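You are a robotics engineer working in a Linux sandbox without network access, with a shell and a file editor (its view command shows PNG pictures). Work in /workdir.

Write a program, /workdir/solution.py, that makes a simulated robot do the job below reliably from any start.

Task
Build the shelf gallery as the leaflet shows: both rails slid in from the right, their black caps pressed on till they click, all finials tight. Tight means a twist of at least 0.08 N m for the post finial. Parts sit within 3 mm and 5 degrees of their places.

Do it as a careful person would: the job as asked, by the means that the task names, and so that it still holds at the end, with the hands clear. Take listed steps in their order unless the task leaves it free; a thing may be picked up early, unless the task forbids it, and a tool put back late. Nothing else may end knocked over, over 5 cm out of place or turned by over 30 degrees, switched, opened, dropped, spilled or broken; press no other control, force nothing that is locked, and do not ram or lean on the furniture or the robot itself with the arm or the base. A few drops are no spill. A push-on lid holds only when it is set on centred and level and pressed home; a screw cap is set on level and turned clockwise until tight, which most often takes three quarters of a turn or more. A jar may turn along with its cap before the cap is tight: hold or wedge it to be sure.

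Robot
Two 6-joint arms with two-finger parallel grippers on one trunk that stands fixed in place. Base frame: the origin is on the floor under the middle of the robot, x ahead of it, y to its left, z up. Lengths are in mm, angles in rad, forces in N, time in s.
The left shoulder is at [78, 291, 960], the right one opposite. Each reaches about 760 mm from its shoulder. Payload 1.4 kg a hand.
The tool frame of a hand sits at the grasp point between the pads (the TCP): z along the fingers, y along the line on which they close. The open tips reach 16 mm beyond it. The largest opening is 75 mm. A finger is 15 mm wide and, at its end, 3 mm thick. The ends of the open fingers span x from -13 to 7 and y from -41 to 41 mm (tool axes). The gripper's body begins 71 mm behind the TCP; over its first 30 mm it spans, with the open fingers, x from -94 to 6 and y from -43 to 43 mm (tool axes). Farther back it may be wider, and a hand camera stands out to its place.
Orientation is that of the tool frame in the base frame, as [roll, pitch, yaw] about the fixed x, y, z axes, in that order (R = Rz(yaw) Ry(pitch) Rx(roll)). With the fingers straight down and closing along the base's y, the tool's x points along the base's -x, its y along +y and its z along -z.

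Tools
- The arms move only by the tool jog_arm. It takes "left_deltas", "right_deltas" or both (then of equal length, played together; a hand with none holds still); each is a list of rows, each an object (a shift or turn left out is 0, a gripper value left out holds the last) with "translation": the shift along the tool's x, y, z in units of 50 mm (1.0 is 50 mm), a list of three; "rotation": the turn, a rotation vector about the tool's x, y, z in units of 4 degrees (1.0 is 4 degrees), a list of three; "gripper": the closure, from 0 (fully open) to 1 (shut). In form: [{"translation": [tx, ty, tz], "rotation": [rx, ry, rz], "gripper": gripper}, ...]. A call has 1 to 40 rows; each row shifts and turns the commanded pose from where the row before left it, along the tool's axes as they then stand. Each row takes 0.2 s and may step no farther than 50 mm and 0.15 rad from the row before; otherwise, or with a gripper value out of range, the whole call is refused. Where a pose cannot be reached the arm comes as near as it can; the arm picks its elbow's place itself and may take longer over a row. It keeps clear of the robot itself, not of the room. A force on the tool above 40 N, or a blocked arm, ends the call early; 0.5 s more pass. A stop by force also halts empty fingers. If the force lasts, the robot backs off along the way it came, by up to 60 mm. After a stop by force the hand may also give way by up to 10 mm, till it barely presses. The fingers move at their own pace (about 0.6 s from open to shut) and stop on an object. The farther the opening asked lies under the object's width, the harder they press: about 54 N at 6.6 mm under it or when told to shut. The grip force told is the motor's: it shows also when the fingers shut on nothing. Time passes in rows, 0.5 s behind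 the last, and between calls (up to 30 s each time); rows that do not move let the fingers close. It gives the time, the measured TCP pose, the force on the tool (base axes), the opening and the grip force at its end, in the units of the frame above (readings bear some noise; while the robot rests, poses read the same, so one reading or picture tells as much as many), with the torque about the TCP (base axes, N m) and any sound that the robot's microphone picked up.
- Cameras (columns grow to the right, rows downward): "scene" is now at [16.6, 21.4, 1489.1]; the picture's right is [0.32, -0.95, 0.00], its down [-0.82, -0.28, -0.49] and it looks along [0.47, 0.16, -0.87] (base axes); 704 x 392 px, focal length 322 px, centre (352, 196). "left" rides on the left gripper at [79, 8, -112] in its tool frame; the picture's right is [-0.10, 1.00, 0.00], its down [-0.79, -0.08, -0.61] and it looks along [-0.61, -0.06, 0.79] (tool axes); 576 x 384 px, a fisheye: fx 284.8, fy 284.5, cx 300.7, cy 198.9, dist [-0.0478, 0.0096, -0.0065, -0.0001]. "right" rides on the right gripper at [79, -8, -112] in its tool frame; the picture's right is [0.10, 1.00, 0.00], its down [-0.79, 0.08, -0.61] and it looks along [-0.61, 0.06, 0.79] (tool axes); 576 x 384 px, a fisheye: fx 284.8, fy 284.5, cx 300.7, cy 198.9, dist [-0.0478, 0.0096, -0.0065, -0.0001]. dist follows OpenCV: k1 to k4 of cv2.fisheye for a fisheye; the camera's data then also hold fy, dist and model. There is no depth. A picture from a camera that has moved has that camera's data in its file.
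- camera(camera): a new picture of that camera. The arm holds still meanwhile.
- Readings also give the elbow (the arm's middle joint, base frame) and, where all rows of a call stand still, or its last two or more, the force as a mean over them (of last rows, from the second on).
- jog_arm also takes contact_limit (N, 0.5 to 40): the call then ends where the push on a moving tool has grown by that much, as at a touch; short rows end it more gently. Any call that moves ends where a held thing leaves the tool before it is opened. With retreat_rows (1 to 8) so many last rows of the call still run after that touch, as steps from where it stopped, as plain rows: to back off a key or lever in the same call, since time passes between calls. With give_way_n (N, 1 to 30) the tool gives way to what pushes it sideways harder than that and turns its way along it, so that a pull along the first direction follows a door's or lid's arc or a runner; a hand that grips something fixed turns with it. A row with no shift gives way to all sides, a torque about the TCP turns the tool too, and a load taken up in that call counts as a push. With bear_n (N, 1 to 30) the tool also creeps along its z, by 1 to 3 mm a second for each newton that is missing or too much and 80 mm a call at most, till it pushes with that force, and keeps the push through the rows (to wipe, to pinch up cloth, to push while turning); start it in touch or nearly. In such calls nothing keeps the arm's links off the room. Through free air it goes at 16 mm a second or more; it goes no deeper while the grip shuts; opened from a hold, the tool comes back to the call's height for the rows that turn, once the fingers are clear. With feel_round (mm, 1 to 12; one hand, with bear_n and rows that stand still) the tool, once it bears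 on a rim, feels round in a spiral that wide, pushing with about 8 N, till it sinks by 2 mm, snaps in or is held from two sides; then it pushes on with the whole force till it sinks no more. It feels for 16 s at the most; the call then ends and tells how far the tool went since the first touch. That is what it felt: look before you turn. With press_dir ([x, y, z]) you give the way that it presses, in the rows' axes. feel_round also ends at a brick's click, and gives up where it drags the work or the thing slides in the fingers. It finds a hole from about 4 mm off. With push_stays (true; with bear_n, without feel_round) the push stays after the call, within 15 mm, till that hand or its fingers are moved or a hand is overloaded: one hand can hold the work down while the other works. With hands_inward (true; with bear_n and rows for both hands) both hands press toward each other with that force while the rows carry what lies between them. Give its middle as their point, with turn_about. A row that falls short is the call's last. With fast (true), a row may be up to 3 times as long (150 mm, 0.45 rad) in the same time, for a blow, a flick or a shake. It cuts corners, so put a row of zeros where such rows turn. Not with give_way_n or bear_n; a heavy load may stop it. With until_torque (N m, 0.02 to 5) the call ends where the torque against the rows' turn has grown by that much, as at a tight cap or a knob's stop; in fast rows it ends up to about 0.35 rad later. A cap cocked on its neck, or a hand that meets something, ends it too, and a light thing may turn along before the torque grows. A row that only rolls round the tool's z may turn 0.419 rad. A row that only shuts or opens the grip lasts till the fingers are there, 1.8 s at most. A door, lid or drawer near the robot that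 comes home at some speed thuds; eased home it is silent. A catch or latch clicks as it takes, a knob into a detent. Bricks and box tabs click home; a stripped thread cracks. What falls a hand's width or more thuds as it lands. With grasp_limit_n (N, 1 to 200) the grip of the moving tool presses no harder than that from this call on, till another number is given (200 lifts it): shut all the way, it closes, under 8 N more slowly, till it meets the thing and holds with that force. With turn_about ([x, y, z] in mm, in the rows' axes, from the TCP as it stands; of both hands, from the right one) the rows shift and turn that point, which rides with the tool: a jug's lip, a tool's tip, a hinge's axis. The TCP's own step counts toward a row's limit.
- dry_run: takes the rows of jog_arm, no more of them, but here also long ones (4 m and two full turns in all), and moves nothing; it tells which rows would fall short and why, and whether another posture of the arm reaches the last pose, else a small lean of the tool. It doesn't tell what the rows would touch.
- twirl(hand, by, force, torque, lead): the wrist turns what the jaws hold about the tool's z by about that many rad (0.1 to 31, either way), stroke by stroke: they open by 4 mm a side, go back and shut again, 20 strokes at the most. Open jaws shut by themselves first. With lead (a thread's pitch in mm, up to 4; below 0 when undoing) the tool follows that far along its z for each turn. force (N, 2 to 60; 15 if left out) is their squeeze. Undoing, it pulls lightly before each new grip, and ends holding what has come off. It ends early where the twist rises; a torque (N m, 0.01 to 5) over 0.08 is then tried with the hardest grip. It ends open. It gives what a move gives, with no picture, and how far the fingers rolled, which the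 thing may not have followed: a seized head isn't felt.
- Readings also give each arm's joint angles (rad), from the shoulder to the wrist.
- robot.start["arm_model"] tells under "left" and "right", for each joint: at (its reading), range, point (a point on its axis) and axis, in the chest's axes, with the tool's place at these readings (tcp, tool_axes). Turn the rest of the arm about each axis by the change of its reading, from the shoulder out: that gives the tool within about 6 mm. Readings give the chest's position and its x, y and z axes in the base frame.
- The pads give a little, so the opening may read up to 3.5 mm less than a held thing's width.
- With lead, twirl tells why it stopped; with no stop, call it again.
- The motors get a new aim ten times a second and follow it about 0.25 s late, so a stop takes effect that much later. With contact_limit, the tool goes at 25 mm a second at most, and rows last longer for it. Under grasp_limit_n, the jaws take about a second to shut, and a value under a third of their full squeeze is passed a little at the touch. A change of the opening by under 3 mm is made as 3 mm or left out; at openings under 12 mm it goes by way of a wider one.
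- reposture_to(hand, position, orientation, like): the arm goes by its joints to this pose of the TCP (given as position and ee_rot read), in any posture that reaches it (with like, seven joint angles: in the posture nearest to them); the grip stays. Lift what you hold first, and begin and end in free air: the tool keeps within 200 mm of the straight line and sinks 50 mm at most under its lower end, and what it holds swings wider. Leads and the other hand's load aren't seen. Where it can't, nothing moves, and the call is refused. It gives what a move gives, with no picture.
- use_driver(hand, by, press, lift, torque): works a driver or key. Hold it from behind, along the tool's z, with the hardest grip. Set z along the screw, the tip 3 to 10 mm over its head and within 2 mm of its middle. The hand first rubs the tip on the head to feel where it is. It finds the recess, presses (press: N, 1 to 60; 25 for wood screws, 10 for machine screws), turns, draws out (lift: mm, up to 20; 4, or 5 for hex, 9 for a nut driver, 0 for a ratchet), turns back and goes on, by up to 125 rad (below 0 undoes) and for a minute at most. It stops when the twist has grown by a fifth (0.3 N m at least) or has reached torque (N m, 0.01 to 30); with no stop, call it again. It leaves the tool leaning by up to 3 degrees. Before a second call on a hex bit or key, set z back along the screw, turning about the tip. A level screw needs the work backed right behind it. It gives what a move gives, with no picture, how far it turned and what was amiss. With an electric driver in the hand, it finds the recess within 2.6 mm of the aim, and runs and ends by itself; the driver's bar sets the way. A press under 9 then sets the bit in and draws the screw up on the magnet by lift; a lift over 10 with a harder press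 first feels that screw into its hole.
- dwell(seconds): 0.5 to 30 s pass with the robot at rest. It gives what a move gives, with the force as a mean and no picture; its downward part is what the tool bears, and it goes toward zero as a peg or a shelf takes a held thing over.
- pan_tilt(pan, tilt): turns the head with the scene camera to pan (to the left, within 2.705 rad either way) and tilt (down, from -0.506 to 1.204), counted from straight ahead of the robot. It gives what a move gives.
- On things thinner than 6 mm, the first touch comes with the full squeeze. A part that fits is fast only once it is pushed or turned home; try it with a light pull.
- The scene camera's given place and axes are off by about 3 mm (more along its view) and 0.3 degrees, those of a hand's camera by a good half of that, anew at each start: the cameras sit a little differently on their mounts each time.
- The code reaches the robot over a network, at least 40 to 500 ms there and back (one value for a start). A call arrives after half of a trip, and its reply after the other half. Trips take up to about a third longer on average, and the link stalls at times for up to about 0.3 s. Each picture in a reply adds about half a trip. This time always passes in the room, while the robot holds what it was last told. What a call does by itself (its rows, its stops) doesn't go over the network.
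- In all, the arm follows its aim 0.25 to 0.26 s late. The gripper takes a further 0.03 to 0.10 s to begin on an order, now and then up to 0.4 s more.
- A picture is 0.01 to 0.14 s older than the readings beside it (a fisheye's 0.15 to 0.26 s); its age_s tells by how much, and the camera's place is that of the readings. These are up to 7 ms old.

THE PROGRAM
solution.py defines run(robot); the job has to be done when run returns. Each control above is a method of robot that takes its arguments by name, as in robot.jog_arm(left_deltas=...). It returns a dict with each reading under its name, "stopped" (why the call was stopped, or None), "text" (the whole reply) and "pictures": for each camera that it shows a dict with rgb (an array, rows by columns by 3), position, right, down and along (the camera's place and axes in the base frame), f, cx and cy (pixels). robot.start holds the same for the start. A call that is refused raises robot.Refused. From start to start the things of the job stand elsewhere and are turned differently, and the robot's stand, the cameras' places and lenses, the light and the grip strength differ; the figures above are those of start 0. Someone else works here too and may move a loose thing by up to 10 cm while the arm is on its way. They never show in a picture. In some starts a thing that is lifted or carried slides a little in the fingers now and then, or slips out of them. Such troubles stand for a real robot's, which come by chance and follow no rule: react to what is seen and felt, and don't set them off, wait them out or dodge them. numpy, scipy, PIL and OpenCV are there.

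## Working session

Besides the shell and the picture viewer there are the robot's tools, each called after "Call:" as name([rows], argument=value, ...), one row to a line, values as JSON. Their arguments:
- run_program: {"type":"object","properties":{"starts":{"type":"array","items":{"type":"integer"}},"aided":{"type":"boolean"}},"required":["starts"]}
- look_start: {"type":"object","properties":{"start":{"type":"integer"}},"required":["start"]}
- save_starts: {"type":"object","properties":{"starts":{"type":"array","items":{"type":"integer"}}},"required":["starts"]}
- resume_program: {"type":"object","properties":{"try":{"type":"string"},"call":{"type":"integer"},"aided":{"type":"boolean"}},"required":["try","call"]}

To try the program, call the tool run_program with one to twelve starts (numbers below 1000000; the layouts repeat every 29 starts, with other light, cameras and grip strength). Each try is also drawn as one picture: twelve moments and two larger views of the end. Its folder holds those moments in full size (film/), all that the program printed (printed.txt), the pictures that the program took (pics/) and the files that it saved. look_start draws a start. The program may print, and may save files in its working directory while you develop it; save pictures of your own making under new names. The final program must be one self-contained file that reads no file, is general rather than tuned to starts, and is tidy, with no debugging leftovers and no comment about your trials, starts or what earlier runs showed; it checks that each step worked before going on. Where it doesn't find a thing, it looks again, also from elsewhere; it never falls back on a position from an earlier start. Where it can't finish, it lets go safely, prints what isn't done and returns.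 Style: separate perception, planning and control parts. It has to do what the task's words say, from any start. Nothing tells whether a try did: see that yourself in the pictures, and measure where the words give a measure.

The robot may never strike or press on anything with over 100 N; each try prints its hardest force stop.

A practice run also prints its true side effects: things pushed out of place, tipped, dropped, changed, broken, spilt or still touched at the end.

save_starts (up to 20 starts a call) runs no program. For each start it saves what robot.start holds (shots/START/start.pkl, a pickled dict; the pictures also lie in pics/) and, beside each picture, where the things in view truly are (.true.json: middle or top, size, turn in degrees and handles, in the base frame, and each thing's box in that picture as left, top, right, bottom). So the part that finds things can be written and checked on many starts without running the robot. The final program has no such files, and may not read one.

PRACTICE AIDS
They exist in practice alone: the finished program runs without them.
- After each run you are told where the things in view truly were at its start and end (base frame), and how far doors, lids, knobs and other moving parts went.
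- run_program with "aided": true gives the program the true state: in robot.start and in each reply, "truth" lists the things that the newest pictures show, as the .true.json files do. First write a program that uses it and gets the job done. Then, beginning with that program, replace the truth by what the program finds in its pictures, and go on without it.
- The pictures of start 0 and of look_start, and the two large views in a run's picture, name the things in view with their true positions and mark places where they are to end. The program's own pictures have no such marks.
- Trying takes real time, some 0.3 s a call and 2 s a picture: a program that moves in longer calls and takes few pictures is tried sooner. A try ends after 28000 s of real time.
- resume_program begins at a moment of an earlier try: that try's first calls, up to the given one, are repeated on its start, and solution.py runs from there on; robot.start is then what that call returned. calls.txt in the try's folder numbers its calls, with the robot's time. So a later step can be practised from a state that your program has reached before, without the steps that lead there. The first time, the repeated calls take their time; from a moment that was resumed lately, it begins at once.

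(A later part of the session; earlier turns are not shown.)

```bash
cd /workdir && cat rp.py; cat b.sh; cat lg.sh; cat src/scene.py | head -250
```

```text
from rv import *
def replay(run,n):
    """views, things, freedoms of a logged Survey"""
    d=pickle.load(open(f'/workdir/runs/{run}/sv_{n:03d}.pkl','rb')); pics=sorted(glob.glob(f'/workdir/runs/{run}/pics/*_left.png')+glob.glob(f'/workdir/runs/{run}/pics/*_right.png'))
    V=[]; M={}
    for idx,side,q,gap,tint,occ,x,mount in d['views']:
        if side not in M: m=M[side]=ArmModel(side); m.set(x); m.mount=mount; m.calibrated=True
        best=None
        for f in pics:
            if side not in f.split('/')[-1]: continue
            j=json.load(open(f[:-4]+'.json')); e=np.abs(solve_joints(side,reported_camera_pose(j)@inverse(CAMERA_MOUNT[side]))-q).max()
            if best is None or e<best[0]-1e-4: best=e,f
        V.append(View(loadpic(best[1]),M[side],q,gap,tint,list(zip([FINGERS[1],FINGERS[-1],HAND_SHAPE],occ))))
    T=[Thing(KINDS_.get(k,HEAD),P) for k,P,_ in d['things']]
    for t,(_,P,p) in zip(T,d['things']):
        if p is not None: t.attach(T[p])
    F=[]
    for k,sp,pv in d['freedoms']:
        f=Freedom(T[k],sp[:3],np.degrees(sp[3:]),pv); F.append(f)
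    return V,T,F,d['args']
#!/bin/bash
# b.sh [runs/NNN_startS call]
cd /workdir; echo "RESUME='/workdir/$1/ck_$2.pkl'" > x/cfg.py; python build.py x/util.py x/cfg.py
#!/bin/bash
# lg.sh RUN : setbacks of each start;  lg.sh RUN START from to : log lines
cd /workdir
if [ -z "$2" ]; then for d in runs/$1_start*; do echo "== $d $(tail -1 $d/log.txt | cut -c1-90)"; grep -E "^\[[0-9]+\] ([a-z][a-z0-9 ]*: |CRASH|FAILED| +MOVED| +! (stopped|heard: [^s]))" $d/log.txt | grep -v "Not done" | cut -c1-130 | head -${N:-12}; done
else awk -F'[][]' -v a=$3 -v b=$4 '$2>=a && $2<=b' runs/$1_start$2/log.txt | grep -v refind | cut -c1-${W:-170}; fi


# ----------------------------------------------------------------------------
# Perception: the things on the table, and refining their poses from views
# ----------------------------------------------------------------------------
SURE, LIKELY = 0.62, 0.45


class Stance:
    """A way in which a part rests. Cut at `level` over the ground it shows a length by width footprint;
    `poses` are those that the part may have with that footprint on the origin and along x."""

    def __init__(self, name, level, footprint, poses, on_table=False):
        self.name, self.level, self.footprint, self.poses, self.on_table = name, level, footprint, poses, on_table


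def upright(*turns):
    return [pose(rot_z(math.radians(a))) for a in turns]


def lying(middle, height, droop, turns=(0, 180), spins=(0,)):
    """Poses on the side, with the point `middle` of the axis at `height` and the far end `droop` degrees down."""
    axes = [rot_z(math.radians(a)) @ rot_y(math.radians(90 + droop)) @ rot_z(math.radians(b))
            for a in turns for b in spins]
    return [pose(R, UP * height - R[:, 2] * middle) for R in axes]


class Kind:
    """`top` is the height of the face on which parts may rest, for kinds that have one."""

    def __init__(self, name, shape, count, stances, top=None):
        self.name, self.shape, self.count, self.stances, self.top = name, shape, count, stances, top


BOARD = Kind("board", BOARD_SHAPE, 1, [Stance("flat", 22, (400, 140), upright(0, 180), True)], BOARD_TOP)
HOLDER = Kind("post holder", HOLDER_SHAPE, 1, [Stance("flat", 22, (130, 110), upright(0, 90), True)], 24.0)
RAIL_REST = Kind("rail rest", RAIL_REST_SHAPE, 1, [Stance("flat", 8, (220, 90), upright(0), True)], 6.0)
CAP_REST = Kind("cap rest", CAP_REST_SHAPE, 1, [Stance("flat", 8, (90, 40), upright(0), True)], 8.4)
RAIL = Kind("rail", RAIL_SHAPE, 2, [Stance("racked", 20, (360, 8), lying(RAIL_LENGTH / 2, 20, 0), True),
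                                    Stance("lying", 6, (360, 8), lying(RAIL_LENGTH / 2, 6, 0.6))])
POST = Kind("post", POST_SHAPE, 5, [Stance("upright", 60, (20, 20), upright(0, 30, 60, 90, 120, 150)),
                                    Stance("lying", 12, (88, 20), lying(46, 10.6, 2.9, spins=(0, 90)))])
FINIAL = Kind("finial", FINIAL_SHAPE, 5, [Stance("lying", 10, (32, 20), lying(16, 10, 5.5, range(0, 360, 45))),
                                          Stance("upright", 12, (22, 22), upright(0))])
CAP = Kind("cap", CAP_SHAPE, 2, [Stance("lying", 8, (24, 15), lying(12, 7.6, 0, range(0, 360, 45))),
                                 Stance("upright", 12, (16, 16), upright(0))])
HEAD = Kind("rail's head", HEAD_SHAPE, 2, [])
STUB = Kind("shaft behind a supposed head", STUB_SHAPE, 0, [])
END_FOR_END, QUARTER_TURN = pose(rot_x(math.pi), UP * RAIL_LENGTH), pose(rot_z(math.pi / 2))


class Thing:
    """A part or fixture. It rests in a stance, or rides with its `parent`: the board, or an arm.
    `seat` is the place on the board in which it sits, or into which it is going."""

    def __init__(self, kind, T, stance=None):
        self.kind, self.shape, self.stance = kind, kind.shape, stance
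        self.parent, self.local, self.seat = None, T, None

    @property
    def pose(self):
        return self.local if self.parent is None else self.parent.pose @ self.local

    @pose.setter
    def pose(self, T):
        self.local = T if self.parent is None else inverse(self.parent.pose) @ T

    @property
    def middle(self):
        return apply(self.pose, self.shape.middle)

    def attach(self, parent):
        T = self.pose
        self.parent = parent
        self.pose = T


class Freedom:
    """How far a thing may be from its believed pose: spreads of shift (mm) and turn (degrees) in a pivot frame."""

    def __init__(self, thing, shift, turn, pivot=None):
        self.thing, self.spread = thing, np.concatenate([shift, np.radians(turn)])
        self.pivot = pose(p=thing.middle) if pivot is None else pivot


class Survey:
    """The poses of some things that fit a few views best. `commit` takes them over."""

    CAMERA_SPREAD = vec(0.7, 0.7, 0.7, 0.003, 0.003, 0.003)

    def __init__(self, views, freedoms, things, reaches=(8, 4, 2.5), spacing=4.0):
        self.views, self.freedoms = views, freedoms
        self.believed = {thing: thing.pose for thing in list(things) + [f.thing for f in freedoms]}
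        self.slots = {f.thing: k for k, f in enumerate(freedoms)}
        self.moving = [t for t in self.believed if t in self.slots or t.parent in self.slots]
        self.pairs = [(k, thing) for k, view in enumerate(views) for thing in self.moving if view.may_show(thing)]
        sightings = [Sighting(views[k].picture, thing.shape, lambda x, k=k, t=thing: self._seen(k, t, x),
                              lambda x, k=k, t=thing: self._others(k, t, x)) for k, thing in self.pairs]
        cameras = [self.CAMERA_SPREAD * (1 if view.model is views[0].model else 3) for view in views[1:]]
        prior = np.concatenate([f.spread for f in freedoms] + cameras)
        self.fit = Fit(sightings, prior, reaches=reaches, spacing=spacing)

    def pose_of(self, thing, x=None):
        x = self.fit.x if x is None else x
        T = self.believed[thing]
        for mover in (thing, thing.parent):
            if mover in self.slots:
                k = self.slots[mover]
                pivot = self.freedoms[k].pivot
                T = pivot @ twist(x[6 * k:6 * k + 6]) @ inverse(pivot) @ T
        return T

    def _from_base(self, k, x):
        at = 6 * (len(self.freedoms) + k - 1)
        return self.views[k].from_base if k == 0 else twist(x[at:at + 6]) @ self.views[k].from_base

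    def _seen(self, k, thing, x):
        return self._from_base(k, x) @ self.pose_of(thing, x)

    def _others(self, k, thing, x):
        from_base = self._from_base(k, x)
        bodies = [(t.shape, self.pose_of(t, x)) for t in self.believed if t is not thing] + self.views[k].occluders
        return [(shape, from_base @ T) for shape, T in bodies]

    def support(self, thing):
        """The share that the pictures bear out of the visible edges of a thing and of what is fixed to it,
        and how many samples these make."""
        rows = [(s, e) for (_, t), s, e in zip(self.pairs, self.fit.support, self.fit.extent)
                if t is thing or t.parent is thing and t not in self.slots]
        support, extent = np.sum(rows, axis=0) if rows else (0.0, 0.0)
        return support / max(extent, 1e-6), extent

    def filling(self, thing):
        """The share of the thing's visible area that has its material's colour."""
        total, count = 0.0, 1e-6
        for k, view in enumerate(self.views):
            if (k, thing) in self.pairs:
                v, u = np.nonzero(silhouette(view.lens, [(thing.shape, self._seen(k, thing, self.fit.x))]))
                every = slice(None, None, len(u) // 400 + 1)
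                uv = np.column_stack([u, v])[every][view.picture.blocked[v, u][every] == 0]
                bodies = [(thing.shape, self._seen(k, thing, self.fit.x))] + self._others(k, thing, self.fit.x)
                uv = uv[first_hit(bodies, view.lens.rays(uv))[1] == 0]
                total += view.picture.looks_like(thing.shape.material)[uv[:, 1], uv[:, 0]].sum()
                count += len(uv)
        return total / count

    def merit(self, thing):
        return self.support(thing)[0] * min(self.filling(thing) / 0.6, 1.0)

    def confirms(self, thing, share=0.5, extent=12):
        found, length = self.support(thing)
        return found > share and length > extent

    def mend_spin(self, part):
        """Gives a post a quarter turn if its holes are seen in the faces thought plain. Returns whether it does."""
        def holes(k, turn):
            T, others = self._seen(k, part, self.fit.x) @ turn, self._others(k, part, self.fit.x)
            matches = EdgeMatches(self.views[k].picture, part.shape, T, others, 2.5)
            return (matches.pull(np.zeros(len(matches.uv)), 1.0)[1] - 0.4) @ (matches.kinds == ANY_MARK)

        if part.kind is not POST or sum(holes(k, QUARTER_TURN) - holes(k, np.eye(4)) for k, t in self.pairs if t is part) < 3:
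            return False
        part.local = part.local @ QUARTER_TURN
        return True

    def commit(self):
        poses = {thing: self.pose_of(thing) for thing in self.moving}
        for thing in sorted(poses, key=lambda t: t.parent is not None):
            thing.pose = poses[thing]


def search(views, things, part, starts, freedoms):
    """The survey that shows a part best, begun from one pose after the other till there is no doubt.

    `freedoms()` gives the freedoms for the part as it then lies."""
    def survey_from(T):
        part.pose = T
        survey = Survey(views, freedoms(), things, (12, 6, 3.5, 2.5))
        share, extent = survey.support(part)
        return (share - 0.35) * extent, survey

    was = part.pose
    merit, best = survey_from(was)
    for T in starts:
        if best.confirms(part, SURE):
            break
        rival, survey = survey_from(T)
        if rival > max(1.2 * merit, 3):
            merit, best = survey_from(survey.pose_of(part))
    part.pose = was
    return best


class Seat:
    """A part's place in the board's frame. The part comes out of it along `way`."""

    def __init__(self, name, kind, T):
        self.name, self.kind, self.pose = name, kind, T
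        self.way = T[:3, 2] * (-1 if kind is RAIL else 1)

    def at(self, out, spin=0.0):
        return shifted(self.pose, out * self.way) @ pose(rot_z(spin))

    def out(self, local):
        return (local - self.pose)[:3, 3] @ self.way

    def spin(self, local):
        """A quarter turn for a post that has its holes across the board, else none."""
        return math.pi / 2 if self.kind is POST and abs(local[0, 0]) < 0.7 else 0.0


POST_SEATS = [Seat("post %d" % (k + 1), POST, pose(p=socket - UP * TENON)) for k, socket in enumerate(SOCKETS)]
FINIAL_SEATS = [Seat("finial %d" % (k + 1), FINIAL, seat.at(POST_TOP)) for k, seat in enumerate(POST_SEATS)]
RAIL_SEATS = [Seat(name + " rail", RAIL, pose(rot_y(-math.pi / 2), SOCKETS[-1] + vec(POST_WIDTH / 2 + RAIL_HEAD, 0, z - TENON)))
              for name, z in zip(("lower", "upper"), POST_HOLES)]
CAP_SEATS = [Seat("cap of the " + seat.name, CAP, seat.at(CAP_DEPTH - RAIL_LENGTH)) for seat in RAIL_SEATS]


def board_about(board, point):
    return Freedom(board, (3, 3, 2), (0.25, 0.25, 0.4), pose(p=point))


def shaft_goes_on(views, things, T):
    """Whether a rail's shaft is seen behind what looks like its head at T."""
    stub = Thing(STUB, T)
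    survey = Survey(views, [Freedom(stub, (2, 2, 0.1), (2, 2, 0.1), T)], things)
    return survey.support(stub)[1] > 6 and survey.merit(stub) > 0.3


def sight_in_seat(views, things, part, outs, least):
    """How far a part stands out of its seat, searched for from each of `outs`; None if it isn't there."""
    board, seat, others, found = part.parent, part.seat, [t for t in things if t is not part], [(least, None)]
    for out in outs:
        probe = Thing(HEAD if part.kind is RAIL else part.kind, seat.at(out, seat.spin(part.local)))
        probe.parent = board
        chosen, play = best_views(views, probe, 4), 0.8 + out / 80
        if chosen:
            freedoms = [board_about(board, probe.middle), Freedom(probe, (play, play, 4), (0.7, 0.7, 2.5), probe.pose)]
            survey = Survey(chosen, freedoms, others, (10, 6, 3.5, 2.5))
            merit, T = survey.merit(probe), survey.pose_of(probe)
            if survey.support(probe)[1] > 6 and survey.confirms(board) and merit > least:
                if part.kind is not RAIL or not shaft_goes_on(chosen, others, T):
                    found.append((merit, seat.out(inverse(survey.pose_of(board)) @ T)))
    return max(found, key=lambda entry: entry[0])[1]


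def locate_in_seat(views, things, part):
    """Like `sight_in_seat`, from near where the part is believed to be; a rail is then sought all along its way."""
    out, (step, least) = part.seat.out(part.local), (8, 0.4) if part.kind is RAIL else (4, LIKELY)
    found = sight_in_seat(views, things, part, {max(round(out + step * k), 0) for k in range(-2, 3)}, least)
```

Call:
run_program(starts=[158,160,161,162,163,164,165], aided=true)

```text
start 158: the program ran to its end; ended at 4236 s after 2464 calls; force stops 0; side effects: none; picture: runs/064_start158/film.png
truly, at the start (base frame, mm): oak shelf board middle [566.0, 155.0, 742.0], turned -91.0 degrees; gallery post middle [561.0, 391.0, 778.0], turned -138.0 degrees; gallery post middle [378.0, 481.0, 778.0], turned -99.0 degrees; gallery post middle [382.0, 273.0, 778.0], turned 94.0 degrees; gallery post middle [456.0, 245.0, 778.0], turned -112.0 degrees; gallery post middle [692.0, 243.0, 778.0], turned -36.0 degrees; gallery rail middle [343.0, 46.0, 750.0], turned -180.0 degrees; gallery rail middle [393.0, 47.0, 750.0], turned -180.0 degrees; post finial middle [683.0, -116.0, 740.0], turned 176.0 degrees; post finial middle [424.0, -212.0, 740.0], turned 57.0 degrees; post finial middle [520.0, -366.0, 740.0], turned 129.0 degrees; post finial middle [684.0, -179.0, 740.0], turned -23.0 degrees; post finial middle [768.0, -297.0, 740.0], turned -98.0 degrees; rail end cap middle [399.0, 335.0, 746.0], turned -170.0 degrees; rail end cap middle [448.0, 344.0, 746.0], turned -170.0 degrees; end cap rest middle [425.0, 340.0, 735.0], turned -80.0 degrees
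truly, at the end (base frame, mm): oak shelf board middle [566.0, 155.0, 742.0], turned -91.0 degrees; gallery post middle [519.0, -4.0, 785.0], turned -94.0 degrees; gallery post middle [520.0, 76.0, 785.0], turned -93.0 degrees; gallery post middle [522.0, 236.0, 785.0], turned 86.0 degrees; gallery post middle [522.0, 156.0, 785.0], turned 87.0 degrees; gallery post middle [524.0, 316.0, 785.0], turned -91.0 degrees; gallery rail middle [522.0, 157.0, 775.0], turned 179.0 degrees; gallery rail middle [522.0, 158.0, 807.0], turned 179.0 degrees; post finial middle [520.0, 76.0, 840.0], turned 165.0 degrees; post finial middle [519.0, -4.0, 840.0], turned 168.0 degrees; post finial middle [522.0, 156.0, 840.0], turned -67.0 degrees; post finial middle [522.0, 236.0, 840.0], turned -166.0 degrees; post finial middle [799.0, -386.0, 740.0], turned -105.0 degrees; rail end cap middle [524.0, 336.0, 775.0], turned 179.0 degrees; rail end cap middle [524.0, 336.0, 807.0], turned 179.0 degrees; end cap rest middle [424.0, 339.0, 735.0], turned -80.0 degrees
[2464] Not done: finial 1

start 160: the program ran to its end; ended at 3110 s after 1443 calls; force stops 0; side effects: none; picture: runs/064_start160/film.png
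truly, at the start (base frame, mm): oak shelf board middle [499.0, 213.0, 742.0], turned -87.0 degrees; gallery post middle [604.0, 462.0, 778.0], turned 95.0 degrees; gallery post middle [554.0, 458.0, 778.0], turned -71.0 degrees; gallery post middle [374.0, 390.0, 778.0], turned -39.0 degrees; gallery post middle [627.0, 298.0, 778.0], turned 152.0 degrees; gallery post middle [445.0, 680.0, 778.0], turned 70.0 degrees; gallery rail middle [314.0, 133.0, 750.0], turned 175.0 degrees; gallery rail middle [364.0, 128.0, 750.0], turned 175.0 degrees; post finial middle [503.0, -27.0, 740.0], turned -167.0 degrees; post finial middle [424.0, -118.0, 740.0], turned -168.0 degrees; post finial middle [501.0, -217.0, 740.0], turned 86.0 degrees; post finial middle [649.0, -84.0, 740.0], turned -108.0 degrees; post finial middle [652.0, -154.0, 740.0], turned -128.0 degrees; rail end cap middle [310.0, 493.0, 746.0], turned 158.0 degrees; rail end cap middle [356.0, 474.0, 746.0], turned 158.0 degrees; end cap rest middle [334.0, 483.0, 735.0], turned -112.0 degrees
truly, at the end (base frame, mm): oak shelf board middle [499.0, 213.0, 742.0], turned -87.0 degrees; gallery post middle [447.0, 371.0, 785.0], turned 91.0 degrees; gallery post middle [458.0, 131.0, 785.0], turned -89.0 degrees; gallery post middle [462.0, 52.0, 785.0], turned -87.0 degrees; gallery post middle [450.0, 291.0, 785.0], turned 91.0 degrees; gallery post middle [454.0, 211.0, 785.0], turned -89.0 degrees; gallery rail middle [454.0, 217.0, 775.0], turned -177.0 degrees; gallery rail middle [454.0, 217.0, 807.0], turned -177.0 degrees; post finial middle [454.0, 211.0, 840.0], turned 106.0 degrees; post finial middle [458.0, 131.0, 840.0], turned -143.0 degrees; post finial middle [462.0, 52.0, 840.0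], turned 174.0 degrees; post finial middle [447.0, 371.0, 840.0], turned -119.0 degrees; post finial middle [450.0, 291.0, 840.0], turned 105.0 degrees; rail end cap middle [445.0, 395.0, 775.0], turned 4.0 degrees; rail end cap middle [445.0, 395.0, 807.0], turned -177.0 degrees; end cap rest middle [339.0, 480.0, 735.0], turned -114.0 degrees
[1443] The shelf gallery is built.

start 161: the program ran to its end; ended at 3363 s after 1613 calls; force stops 0; side effects: none; picture: runs/064_start161/film.png
truly, at the start (base frame, mm): oak shelf board middle [494.0, 10.0, 742.0], turned -91.0 degrees; gallery post middle [462.0, 259.0, 778.0], turned 124.0 degrees; gallery post middle [331.0, 312.0, 778.0], turned 133.0 degrees; gallery post middle [393.0, 479.0, 778.0], turned -44.0 degrees; gallery post middle [682.0, 208.0, 778.0], turned 146.0 degrees; gallery post middle [675.0, 121.0, 778.0], turned 162.0 degrees; gallery rail middle [322.0, 3.0, 750.0], turned 174.0 degrees; gallery rail middle [371.0, -2.0, 750.0], turned 174.0 degrees; post finial middle [429.0, -245.0, 740.0], turned 169.0 degrees; post finial middle [538.0, -269.0, 740.0], turned -73.0 degrees; post finial middle [375.0, -283.0, 740.0], turned 100.0 degrees; post finial middle [643.0, -162.0, 740.0], turned 12.0 degrees; post finial middle [671.0, -299.0, 740.0], turned -10.0 degrees; rail end cap middle [296.0, 229.0, 746.0], turned -168.0 degrees; rail end cap middle [345.0, 240.0, 746.0], turned -168.0 degrees; post holder middle [500.0, 355.0, 742.0], turned -90.0 degrees
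truly, at the end (base frame, mm): oak shelf board middle [493.0, 11.0, 742.0], turned -91.0 degrees; gallery post middle [451.0, 172.0, 785.0], turned -92.0 degrees; gallery post middle [446.0, -68.0, 785.0], turned 87.0 degrees; gallery post middle [445.0, -147.0, 785.0], turned -91.0 degrees; gallery post middle [449.0, 92.0, 785.0], turned 87.0 degrees; gallery post middle [447.0, 12.0, 785.0], turned 88.0 degrees; gallery rail middle [448.0, 18.0, 775.0], turned 179.0 degrees; gallery rail middle [448.0, 17.0, 807.0], turned 179.0 degrees; post finial middle [447.0, 12.0, 840.0], turned 144.0 degrees; post finial middle [446.0, -68.0, 840.0], turned 166.0 degrees; post finial middle [445.0, -147.0, 840.0], turned 177.0 degrees; post finial middle [451.0, 172.0, 840.0], turned -163.0 degrees; post finial middle [449.0, 92.0, 840.0], turned 164.0 degrees; rail end cap middle [452.0, 197.0, 775.0], turned 179.0 degrees; rail end cap middle [452.0, 195.0, 807.0], turned 178.0 degrees; end cap rest middle [321.0, 235.0, 735.0], turned -78.0 degrees
[1613] The shelf gallery is built.

start 162: the program ran to its end; ended at 3488 s after 1662 calls; force stops 0; side effects: none; picture: runs/064_start162/film.png
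truly, at the start (base frame, mm): oak shelf board middle [537.0, 221.0, 742.0], turned -102.0 degrees; gallery post middle [665.0, 574.0, 778.0], turned 118.0 degrees; gallery post middle [368.0, 340.0, 778.0], turned -51.0 degrees; gallery post middle [604.0, 513.0, 778.0], turned 73.0 degrees; gallery post middle [333.0, 625.0, 778.0], turned 63.0 degrees; gallery post middle [313.0, 501.0, 778.0], turned 76.0 degrees; gallery rail middle [329.0, 59.0, 750.0], turned -178.0 degrees; gallery rail middle [379.0, 61.0, 750.0], turned -178.0 degrees; post finial middle [454.0, -30.0, 740.0], turned -70.0 degrees; post finial middle [556.0, -116.0, 740.0], turned -39.0 degrees; post finial middle [523.0, -197.0, 746.0], turned 72.0 degrees; post finial middle [584.0, -24.0, 740.0], turned 140.0 degrees; post finial middle [625.0, -171.0, 740.0], turned 5.0 degrees; rail end cap middle [298.0, 402.0, 746.0], turned -155.0 degrees; rail end cap middle [344.0, 423.0, 746.0], turned -155.0 degrees; end cap rest middle [322.0, 413.0, 735.0], turned -65.0 degrees
truly, at the end (base frame, mm): oak shelf board middle [537.0, 221.0, 742.0], turned -102.0 degrees; gallery post middle [459.0, 74.0, 785.0], turned 78.0 degrees; gallery post middle [526.0, 386.0, 785.0], turned 78.0 degrees; gallery post middle [476.0, 152.0, 785.0], turned 76.0 degrees; gallery post middle [510.0, 309.0, 785.0], turned -103.0 degrees; gallery post middle [493.0, 230.0, 785.0], turned -105.0 degrees; gallery rail middle [494.0, 236.0, 807.0], turned 168.0 degrees; gallery rail middle [494.0, 236.0, 775.0], turned 168.0 degrees; post finial middle [526.0, 386.0, 840.0], turned 140.0 degrees; post finial middle [493.0, 230.0, 840.0], turned -146.0 degrees; post finial middle [459.0, 74.0, 840.0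], turned -122.0 degrees; post finial middle [510.0, 309.0, 840.0], turned 59.0 degrees; post finial middle [476.0, 152.0, 840.0], turned -140.0 degrees; end cap rest middle [320.0, 412.0, 735.0], turned -65.0 degrees; post holder middle [500.0, 555.0, 742.0], turned -90.0 degrees
[1662] The shelf gallery is built.

start 163: the program ran to its end; ended at 1682 s after 1094 calls; force stops 0; side effects: none; picture: runs/064_start163/film.png
truly, at the start (base frame, mm): oak shelf board middle [499.0, 145.0, 742.0], turned 89.0 degrees; gallery post middle [567.0, 558.0, 778.0], turned 151.0 degrees; gallery post middle [638.0, 216.0, 778.0], turned 136.0 degrees; gallery post middle [573.0, 412.0, 778.0], turned 40.0 degrees; gallery post middle [319.0, 228.0, 778.0], turned 67.0 degrees; gallery post middle [323.0, 466.0, 778.0], turned 49.0 degrees; gallery rail middle [317.0, -47.0, 750.0], turned 171.0 degrees; gallery rail middle [366.0, -55.0, 750.0], turned 171.0 degrees; post finial middle [630.0, -83.0, 740.0], turned -20.0 degrees; post finial middle [402.0, -312.0, 740.0], turned 131.0 degrees; post finial middle [499.0, -347.0, 740.0], turned -25.0 degrees; post finial middle [693.0, -148.0, 740.0], turned -125.0 degrees; post finial middle [579.0, -138.0, 740.0], turned 165.0 degrees; rail end cap middle [330.0, 320.0, 746.0], turned -161.0 degrees; rail end cap middle [377.0, 336.0, 746.0], turned -161.0 degrees; end cap rest middle [355.0, 328.0, 735.0], turned -71.0 degrees
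truly, at the end (base frame, mm): oak shelf board middle [498.0, 145.0, 742.0], turned 89.0 degrees; gallery post middle [475.0, 526.0, 759.0], turned -91.0 degrees; gallery post middle [545.0, 224.0, 785.0], turned 89.0 degrees; gallery post middle [542.0, 64.0, 785.0], turned 89.0 degrees; gallery post middle [543.0, 144.0, 785.0], turned 89.0 degrees; gallery post middle [540.0, -16.0, 785.0], turned 88.0 degrees; gallery rail middle [317.0, -47.0, 750.0], turned 171.0 degrees; gallery rail middle [366.0, -55.0, 750.0], turned 171.0 degrees; post finial middle [520.0, -258.0, 740.0], turned -98.0 degrees; post finial middle [402.0, -312.0, 740.0], turned 131.0 degrees; post finial middle [499.0, -347.0, 740.0], turned -25.0 degrees; post finial middle [499.0, -137.0, 740.0], turned 167.0 degrees; post finial middle [579.0, -138.0, 740.0], turned 165.0 degrees; rail end cap middle [330.0, 320.0, 746.0], turned -161.0 degrees; rail end cap middle [377.0, 336.0, 746.0], turned -161.0 degrees; end cap rest middle [355.0, 328.0, 735.0], turned -71.0 degrees
[1094] Not done: post 5, lower rail, cap of the lower rail, upper rail, cap of the upper rail, finial 1, finial 2, finial 3, finial 4, finial 5

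start 164: the program ran to its end; ended at 3337 s after 1562 calls; force stops 0; side effects: none; picture: runs/064_start164/film.png
truly, at the start (base frame, mm): oak shelf board middle [468.0, 3.0, 742.0], turned -94.0 degrees; gallery post middle [274.0, 427.0, 778.0], turned 12.0 degrees; gallery post middle [452.0, 512.0, 778.0], turned -139.0 degrees; gallery post middle [566.0, 281.0, 778.0], turned 166.0 degrees; gallery post middle [322.0, 428.0, 778.0], turned -94.0 degrees; gallery post middle [498.0, 260.0, 778.0], turned 94.0 degrees; gallery rail middle [245.0, -2.0, 750.0], turned -179.0 degrees; gallery rail middle [295.0, -2.0, 750.0], turned -179.0 degrees; post finial middle [412.0, -280.0, 740.0], turned 152.0 degrees; post finial middle [331.0, -283.0, 740.0], turned 102.0 degrees; post finial middle [430.0, -416.0, 740.0], turned -60.0 degrees; post finial middle [556.0, -239.0, 740.0], turned 25.0 degrees; post finial middle [699.0, -268.0, 740.0], turned -135.0 degrees; rail end cap middle [289.0, 336.0, 746.0], turned -176.0 degrees; rail end cap middle [339.0, 339.0, 746.0], turned -176.0 degrees; end cap rest middle [315.0, 337.0, 735.0], turned -86.0 degrees
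truly, at the end (base frame, mm): oak shelf board middle [468.0, 4.0, 742.0], turned -94.0 degrees; gallery post middle [417.0, -72.0, 785.0], turned -94.0 degrees; gallery post middle [436.0, 166.0, 785.0], turned 85.0 degrees; gallery post middle [411.0, -152.0, 785.0], turned 86.0 degrees; gallery post middle [423.0, 7.0, 785.0], turned -96.0 degrees; gallery post middle [429.0, 87.0, 785.0], turned 83.0 degrees; gallery rail middle [424.0, 13.0, 775.0], turned 176.0 degrees; gallery rail middle [424.0, 13.0, 807.0], turned 176.0 degrees; post finial middle [417.0, -72.0, 840.0], turned 153.0 degrees; post finial middle [429.0, 87.0, 840.0], turned 144.0 degrees; post finial middle [436.0, 166.0, 840.0], turned -155.0 degrees; post finial middle [411.0, -152.0, 840.0], turned 137.0 degrees; post finial middle [423.0, 7.0, 840.0], turned 137.0 degrees; rail end cap middle [438.0, 191.0, 775.0], turned -1.0 degrees; rail end cap middle [437.0, 191.0, 807.0], turned -4.0 degrees; end cap rest middle [318.0, 337.0, 735.0], turned -87.0 degrees
[1562] The shelf gallery is built.

start 165: the program ran to its end; ended at 3439 s after 1677 calls; force stops 1, the hardest at 40 N; side effects: none; picture: runs/064_start165/film.png
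truly, at the start (base frame, mm): oak shelf board middle [552.0, 139.0, 742.0], turned -88.0 degrees; gallery post middle [466.0, 606.0, 740.0], turned 139.0 degrees; gallery post middle [306.0, 254.0, 778.0], turned -78.0 degrees; gallery post middle [417.0, 496.0, 740.0], turned 98.0 degrees; gallery post middle [428.0, 331.0, 778.0], turned 165.0 degrees; gallery post middle [675.0, 343.0, 778.0], turned 74.0 degrees; gallery rail middle [329.0, 29.0, 750.0], turned 175.0 degrees; gallery rail middle [378.0, 25.0, 750.0], turned 175.0 degrees; post finial middle [490.0, -133.0, 740.0], turned 115.0 degrees; post finial middle [539.0, -180.0, 740.0], turned 63.0 degrees; post finial middle [513.0, -327.0, 740.0], turned 134.0 degrees; post finial middle [646.0, -165.0, 740.0], turned -11.0 degrees; post finial middle [718.0, -252.0, 740.0], turned -98.0 degrees; rail end cap middle [359.0, 440.0, 746.0], turned -179.0 degrees; rail end cap middle [409.0, 441.0, 746.0], turned -179.0 degrees; rail rest middle [354.0, 24.0, 740.0], turned -95.0 degrees
truly, at the end (base frame, mm): oak shelf board middle [552.0, 139.0, 742.0], turned -88.0 degrees; gallery post middle [504.0, 217.0, 785.0], turned 90.0 degrees; gallery post middle [511.0, 57.0, 785.0], turned -88.0 degrees; gallery post middle [501.0, 297.0, 785.0], turned 90.0 degrees; gallery post middle [513.0, -23.0, 785.0], turned 90.0 degrees; gallery post middle [507.0, 137.0, 785.0], turned 90.0 degrees; gallery rail middle [507.0, 142.0, 807.0], turned -178.0 degrees; gallery rail middle [507.0, 142.0, 775.0], turned -178.0 degrees; post finial middle [513.0, -23.0, 840.0], turned 179.0 degrees; post finial middle [507.0, 137.0, 840.0], turned 143.0 degrees; post finial middle [504.0, 217.0, 840.0], turned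 85.0 degrees; post finial middle [501.0, 297.0, 840.0], turned 119.0 degrees; post finial middle [511.0, 57.0, 840.0], turned 175.0 degrees; rail end cap middle [501.0, 320.0, 775.0], turned -178.0 degrees; rail end cap middle [501.0, 321.0, 807.0], turned -179.0 degrees; end cap rest middle [388.0, 440.0, 735.0], turned -89.0 degrees
[1677] The shelf gallery is built.
```

```bash
cd /workdir && N=24 ./lg.sh 064
```

```text
== runs/064_start158 [2464] Not done: finial 1
[62] gathering: the finial is not where it was
[154] gathering: the fingers missed the finial
[570] cap of the lower rail: the cap does not go over the rail's tip
[614]    MOVED rail 10.4 [  0.    0.4 -10.   -0.7  -0.1  -0. ]
[1239] finial 3: the finial is not in the hand as thought
[1301] finial 3: the fingers missed the finial
[1758] finial 1: no way to bring a finial to its place
[1833] finial 1: no way to bring a finial to its place
[1911] finial 1: no way to bring a finial to its place
[1989] finial 1: no way to bring a finial to its place
[2067] finial 1: no way to bring a finial to its place
[2145] finial 1: no way to bring a finial to its place
[2223] finial 1: no way to bring a finial to its place
[2301] finial 1: no way to bring a finial to its place
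[2379] finial 1: no way to bring a finial to its place
[2457] finial 1: no way to bring a finial to its place
[2457] FAILED finial 1 t=4210 TRUE [79.8 -0.4 -0. ] yaw -75 tilt 0 board [566.0, 155.0]
== runs/064_start160 [1443] The shelf gallery is built.
[232] lower rail: no clear way for the left arm
[459]    MOVED cap 8.6 [-0.3 -7.2 -4.   1.8 -0.   0. ]
[1234]    MOVED finial 10.7 [-0.1  4.5 -9.9  1.3 -0.1  0.1]
== runs/064_start161 [1613] The shelf gallery is built.
[119]    ! stopped in row 8 (left hand): the held thing left the tool; the commanded pose is now the measured one
[121] post 3: the post slipped out of the fingers
[294] post 1: a post had to be drawn nearer first
[421]    MOVED post 12.8 [13.2  0.5  1.1  0.4 -0.6 -0.2]
== runs/064_start162 [1662] The shelf gallery is built.
[700] finial 2: the finial is not where it was
[796] finial 2: the finial is not in the hand as thought
== runs/064_start163 [1094] Not done: post 5, lower rail, cap of the lower rail, upper rail, cap of the upper r
[269]    ! stopped in row 12 (left hand): the held thing left the tool; the commanded pose is now the measured one
[271] post 4: the post slipped out of the fingers
[385] post 5: no loose post is to be seen
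[463] post 5: no loose post is to be seen
[541] post 5: no loose post is to be seen
[619] post 5: no loose post is to be seen
[697] post 5: no loose post is to be seen
[775] post 5: no loose post is to be seen
[853] post 5: no loose post is to be seen
[931] post 5: no loose post is to be seen
[1009] post 5: no loose post is to be seen
[1087] post 5: no loose post is to be seen
[1087] FAILED post 5 t=1660 TRUE [-80.2  -0.6   0.4] yaw 0 tilt 0 board [498.0, 145.0]
== runs/064_start164 [1562] The shelf gallery is built.
[914]    ! stopped in row 7 (right hand): the held thing left the tool; the commanded pose is now the measured one
[916] finial 3: the finial slipped out of the fingers
[1391] finial 5: a pose lay out of reach
== runs/064_start165 [1677] The shelf gallery is built.
[278]    ! stopped in row 1 (left hand): the force on the tool passed its limit at 40 N (the readings are from after the 
[280] post 1: stopped in row 1 (left hand): the force on the tool passed its limit at 40 N (the readings are from after the stop);
[1421] finial 1: the fingers missed the finial
```

```bash
cd /workdir && ./lg.sh 064 158 0 330 | head -70; echo; ./lg.sh 064 163 235 390 | head -50; echo; ./lg.sh 064 165 235 300 | head -40
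```

```text
[36]     #1 head_evidence r rail's head 0.75/44 [ 0.4  0.8  1.6 -0.1 -0.1  0. ] cams 0.3 0.5 0.3
[36]     #2 head_evidence l rail's head 0.27/46 [ 0.8 -1.6 -0.1  0.1  0.  -0. ] cams 0.9 0.2 0.4
[36]     #3 head_evidence r rail's head 0.73/43 [ 0.5  0.3  1.7 -0.1 -0.1 -0. ] cams 0.4 0.5 0.3
[36]     #4 head_evidence l rail's head 0.29/42 [ 0.8 -1.5  2.8  0.1  0.   0. ] cams 0.7 0.2 0.3
[36] SURVEY {'board': 1, 'post holder': 1, 'rail rest': 1, 'cap rest': 1, 'rail': 2, 'post': 5, 'finial': 5, 'cap': 2} board [564.6 148.5] -91.1
[36]   take finial lying [ 681.5 -123.5  739.1] right lean 46 (34.0, 26.0)
[40]     #5 sight_lying r finial 0.77/37 [-2.4 -0.4  0.3 -0.  -0.  -0.1] cams
[47]    grip [-4.  -0.3  1.3  0.2 -0.9  0.2] gap 20.3
[58]   set down finial lying [ 504.5 -261.4  739.9]
[58]   take finial lying [ 762.4 -310.   739.5] right lean 54 (34.0, 26.0)
[62]     #6 sight_lying r finial 0.00/44 [-0.  -0.4 -0.   0.  -0.   0. ] cams
[62] gathering: the finial is not where it was
[62] SETBACK in gather <genexpr> haul take2 take
[140]     #9 head_evidence r rail's head 0.74/43 [ 0.8  0.4  2.1  0.   0.1 -0. ] cams 0.3 0.6 0.2
[140]     #10 head_evidence l rail's head 0.26/44 [ 0.7 -1.6  1.8  0.2  0.1 -0. ] cams 0.9 0.3 0.2
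[140]     #11 head_evidence r rail's head 0.74/42 [ 0.5 -0.   2.1 -0.  -0.1  0. ] cams 0.2 0.6 0.2
[140]     #12 head_evidence l rail's head 0.25/40 [ 0.5 -0.6  0.2 -0.   0.1  0. ] cams 0.5 0.4 0.1
[140] SURVEY {'board': 1, 'post holder': 1, 'rail rest': 1, 'cap rest': 1, 'rail': 2, 'post': 5, 'finial': 5, 'cap': 2} board [564.4 149.1] -91.0
[140]   take finial lying [ 778.3 -399.   740.3] right lean 56 (34.0, 26.0)
[144]     #13 sight_lying r finial 0.76/44 [ 0.  -0.  -1.7  0.2  0.1 -2.5] cams
[151]    grip [ 1.5 -0.3  1.5  0.   0.2  0.1] gap 0.0
[154] gathering: the fingers missed the finial
[154] SETBACK in gather <genexpr> haul take2 take
[232]     #16 head_evidence r rail's head 0.74/41 [-0.2  0.   0.1 -0.  -0.   0. ] cams 0.1 0.3 0.0
[232]     #17 head_evidence l rail's head 0.22/47 [ 0.2  1.2  2.5 -0.1 -0.1 -0. ] cams 0.2 0.5 0.1
[232]     #18 head_evidence r rail's head 0.75/43 [ 0.4  0.   1.2  0.1  0.1 -0. ] cams 0.4 0.4 0.2
[232]     #19 head_evidence l rail's head 0.25/45 [ 0.3 -1.1  0.8  0.1 -0.  -0. ] cams 0.3 0.5 0.3
[232] SURVEY {'board': 1, 'post holder': 1, 'rail rest': 1, 'cap rest': 1, 'rail': 2, 'post': 5, 'finial': 5, 'cap': 2} board [564.8 149.1] -91.1
[232]   take post upright [562.1 384.7 777.6] left lean 30 (np.float64(16.0),)
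[236]     #20 sight_lying l post 0.75/80 [ 0.7 -3.6  0.1 -0.1  0.1  1.5] cams
[241]    grip [-0.4  0.9  0.6 -0.2 -0.3 -0.1] gap 15.6
[253]     #21 sight_held l board 0.89/303 [ 0.5  0.   0.8 -0.2  0.3  0.2] post 0.81/134 [ 0.2 -0.1 -4.9 -0.2 -0.3  0.3] cams 2.2
[253]     # held err [-0.5 -0.7  0.1]
[258]    post in [1.7 0.1 1.6 0.5 0.5 0.5]
[259]    post [ 1.   0.3  1.9 -0.   0.1  0.1]
[266]     #22 sight_in_seat l board 0.98/79 [ 0.1 -1.2  0.1 -0.1  0.4  0.2] post 0.77/115 [-0.3 -0.1  0.5 -0.2 -0.1 -0.9] cams
[266]     #23 sight_in_seat l board 0.98/78 [ 0.2 -1.4  0.  -0.1  0.3  0.2] post 0.77/115 [-0.5 -0.1 -7.3 -0.2 -0.1 -0.9] cams
[266]     #24 sight_in_seat l board 0.98/78 [ 0.1 -1.3  0.1 -0.1  0.3  0.2] post 0.77/115 [-0.4 -0.1 -3.4 -0.2 -0.1 -0.9] cams
[266]     #25 inspect l board 0.84/193 [ 0.1 -0.6  0.3 -0.2  0.4 -0. ] cams
[266]   inspect post 5 0.5 TRUE [-0.2  0.8  0.4] yaw 0 tilt 0 board [566.0, 155.0]
[266] DONE post 5 t=386 TRUE [-0.2  0.8  0.4] yaw 0 tilt 0 board [566.0, 155.0]
[266]   take post upright [378.1 476.2 779.7] left lean 18 (np.float64(16.0),)
[270]     #26 sight_lying l post 0.88/68 [ 1.3 -0.1 -0.2  0.1 -0.1 -1.3] cams
[276]    grip [ 0.3 -0.2  0.7 -0.1  0.1  0. ] gap 15.6
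[288]     #27 sight_held l board 0.81/636 [-0.4 -0.9  0.5 -0.   0.3 -0. ] post 0.65/102 [ 0.7 -0.2 -2.4 -0.5  0.2  0.4] cams 1.8
[288]     # held err [-0.  -0.8  0.9]
[292]    post in [ 1.9  0.8  2.7  0.4 -0.  -0.2]
[293]    post [ 1.5  0.9  2.   0.6 -0.1  0. ]
[300]     #28 sight_in_seat l board 0.85/207 [ 0.5 -1.5 -0.2 -0.1  0.3 -0. ] post 0.80/108 [-0.5  0.1  0.6 -0.2 -0.1 -0.2] cams
[300]     #29 sight_in_seat l board 0.85/207 [ 0.6 -1.6 -0.3 -0.1  0.3 -0. ] post 0.80/108 [-0.6 -0.  -7.3 -0.2 -0.1 -0.2] cams
[300]     #30 sight_in_seat l board 0.85/207 [ 0.5 -1.6 -0.3 -0.1  0.3 -0. ] post 0.80/108 [-0.5  0.  -3.3 -0.2 -0.1 -0.2] cams
[300]     #31 inspect l board 0.83/315 [ 0.6 -0.8 -0.2 -0.2  0.4 -0.3] cams
[300]   inspect post 4 0.7 TRUE [-0.2  0.4  0.4] yaw 1 tilt 0 board [566.0, 155.0]
[300] DONE post 4 t=445 TRUE [-0.2  0.4  0.4] yaw 1 tilt 0 board [566.0, 155.0]
[300]   take post upright [453.7 238.7 778.7] left lean 6 (np.float64(16.0),)
[304]     #32 sight_lying l post 0.85/60 [ 0.3  1.7 -0.2 -0.2  0.1  0.8] cams
[311]    grip [ 0.7  0.   1.1  0.3 -0.3 -0. ] gap 15.6
[329]     #33 sight_held l board 0.76/843 [ 0.4 -1.   0.8 -0.1  0.4 -0.2] post 0.66/164 [ 0.1  0.  -0.6  0.   0.5 -0.2] cams 1.5 0.9
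[329]     # held err [ 0.3  0.2 -0.2]

[242]     #26 sight_held l board 0.77/589 [-0.7 -2.2  1.1 -0.2  0.5 -0.2] post 0.55/125 [-1.6 -0.1 -1.5 -0.2 -0.3 -0. ] cams 2.1
[242]     # held err [ 0.6 -0.5 -0.4]
[247]    post in [ 1.5 -0.6  1.3 -0.3 -1.5  0. ]
[248]    post [ 1.4 -2.1  1.7 -0.8 -0.4  0.2]
[256]     #27 sight_in_seat l board 0.77/160 [-0.4 -0.   0.9 -0.1  0.2 -0.1] post 0.77/99 [-0.   0.2 -0.2  0.  -0.1 -0.1] cams
[256]     #28 sight_in_seat l board 0.78/160 [-0.3  0.6  0.8 -0.2  0.2 -0.1] post 0.72/100 [ 0.2  0.4 -7.3 -0.1  0.1  0.3] cams
[256]     #29 sight_in_seat l board 0.77/159 [-0.3  0.   0.8 -0.1  0.2 -0.1] post 0.77/99 [ 0.   0.2 -4.1  0.  -0.1 -0.1] cams
[256]     #30 inspect l board 0.78/253 [-0.5 -0.1  0.8 -0.1  0.1 -0.1] cams
[256]   inspect post 3 -0.2 TRUE [-0.2 -0.   0.4] yaw 0 tilt 0 board [498.0, 145.0]
[256] DONE post 3 t=480 TRUE [-0.2 -0.   0.4] yaw 0 tilt 0 board [498.0, 145.0]
[256]   take post upright [558.2 554.5 779.4] left lean 30 (np.float64(16.0),)
[260]     #31 sight_lying l post 0.86/79 [ 1.   3.1 -0.3  0.3  0.2  1. ] cams
[266]    grip [-0.5 -0.4 -0.3  0.2 -0.1  0. ] gap 15.7
[269]    ! stopped in row 12 (left hand): the held thing left the tool; the commanded pose is now the measured one
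[271] post 4: the post slipped out of the fingers
[271] SETBACK in <lambda> fit_post travel try_travel swing2 swing glide jog
[349]     #34 head_evidence r rail's head 0.75/34 [ 0.  -0.2  0.1  0.  -0.   0. ] cams 0.3 0.5 0.0
[349]     #35 head_evidence l rail's head 0.21/49 [ 0.2 -0.6  2.7  0.1  0.  -0. ] cams 0.5 0.1 0.3
[349]     #36 head_evidence r rail's head 0.78/45 [-0.  -0.1 -0.5  0.   0.  -0. ] cams 0.2 0.1 0.1
[349]     #37 head_evidence l rail's head 0.21/51 [-0.2  1.   3.9 -0.  -0.1  0. ] cams 0.2 0.3 0.5
[349] SURVEY {'board': 1, 'post holder': 1, 'rail rest': 1, 'cap rest': 1, 'rail': 2, 'post': 4, 'finial': 5, 'cap': 2} board [488.8 141.6] 88.5
[349]   take post upright [629.4 213.3 778.1] left lean 36 (np.float64(16.0),)
[353]     #38 sight_lying l post 0.82/95 [ 0.5 -2.9 -0.1 -0.1 -0.1  0.7] cams
[359]    grip [ 0.3 -0.3  0.8 -0.2  0.1 -0.1] gap 15.4
[372]     #39 sight_held l board 0.81/506 [ 0.4  1.1  0.4 -0.   0.3 -0.1] post 0.79/144 [-0.2 -0.2 -1.6  0.2  0.5 -0.3] cams 1.8
[372]     # held err [-0.1  0.1  0. ]
[377]    post in [ 1.2  0.1  2.8 -0.2 -1.  -0.2]
[378]    post [ 1.1 -1.1  0.8 -0.  -0.2  0.3]
[385]     #40 sight_in_seat l board 0.76/199 [-0.  -1.1  0.9  0.   0.1  0. ] post 0.83/109 [ 0.2 -0.6 -0.1  0.2 -0.2  0.3] cams
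[385]     #41 sight_in_seat l board 0.76/200 [-0.1 -0.9  0.9  0.   0.   0. ] post 0.57/118 [ 0.3 -0.5 -4.5  0.1  0.2  0.8] cams
[385]     #42 sight_in_seat l board 0.76/199 [-0.  -1.1  0.9  0.   0.1  0. ] post 0.83/109 [ 0.2 -0.6 -4.   0.2 -0.1  0.4] cams
[385]     #43 inspect l board 0.77/313 [ 0.4 -0.6  1.1  0.1  0.2 -0.1] cams
[385]   inspect post 4 -0.1 TRUE [-0.2 -0.6  0.4] yaw 0 tilt 0 board [498.0, 145.0]
[385] DONE post 4 t=694 TRUE [-0.2 -0.6  0.4] yaw 0 tilt 0 board [498.0, 145.0]
[385] post 5: no loose post is to be seen
[385] SETBACK in <lambda> fit_post fetch

[239]    grip [ 2.5 -0.3 -3.1  0.   0.   0.1] gap 15.6
[252]     #31 sight_held l board 0.87/459 [-0.6 -0.8 -0.  -0.   0.   0.1] post 0.73/175 [ 1.2  0.1 -1.5  0.1  0.   0.1] cams 1.8
[252]     # held err [-0.9  0.5  0.8]
[257]    post in [ 1.7  1.6 16.5  0.3  0.2  0.4]
[259]    post [ 0.5 -0.   1.3  0.4  0.2  0.1]
[266]     #32 sight_in_seat l board 0.78/110 [-0.1  0.4  0.7 -0.  -0.1  0.2] post 0.69/90 [ 0.1 -0.3  0.3 -0.2  0.2  0.4] cams
[266]     #33 sight_in_seat l board 0.79/110 [-0.1  0.6  0.6 -0.  -0.1  0.2] post 0.69/90 [ 0.1 -0.3 -7.5 -0.2  0.1  0.4] cams
[266]     #34 sight_in_seat l board 0.78/110 [-0.1  0.5  0.6 -0.  -0.1  0.2] post 0.69/90 [ 0.1 -0.3 -3.6 -0.1  0.2  0.4] cams
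[266]     #35 inspect l board 0.73/200 [-0.2  0.2  0.7 -0.  -0.1  0.2] cams
[266]   inspect post 2 0.3 TRUE [ 0.4 -0.2  0.4] yaw 0 tilt 0 board [552.0, 139.0]
[266] DONE post 2 t=486 TRUE [ 0.4 -0.2  0.4] yaw 0 tilt 0 board [552.0, 139.0]
[266]   take post lying [412.4 499.4 740.7] left lean 51 (np.float64(16.0),)
[271]     #36 sight_lying l post 0.80/56 [ 0.2 -3.7 -2.  -0.1  0.6 -0.3] cams
[278]    ! stopped in row 1 (left hand): the force on the tool passed its limit at 40 N (the readings are from after the 
[280] post 1: stopped in row 1 (left hand): the force on the tool passed its limit at 40 N (the readings are from after the stop); the commanded pose is now the measured 
[280] SETBACK in <lambda> fit_post fetch take2 take grip jog
[285]   take post lying [412.6 495.7 738.7] left lean 20 (np.float64(16.0),)
[289]     #37 sight_lying l post 0.83/69 [ 4.   1.6  1.6 -0.  -0.4 -0.1] cams
[293]    grip [-0.6 -0.1 -0.4  0.2  0.1  0. ] gap 15.6
[299]    ! the left forearm leant on something, up to 5 N
[300]    ! the left forearm leant on something, up to 8 N
```

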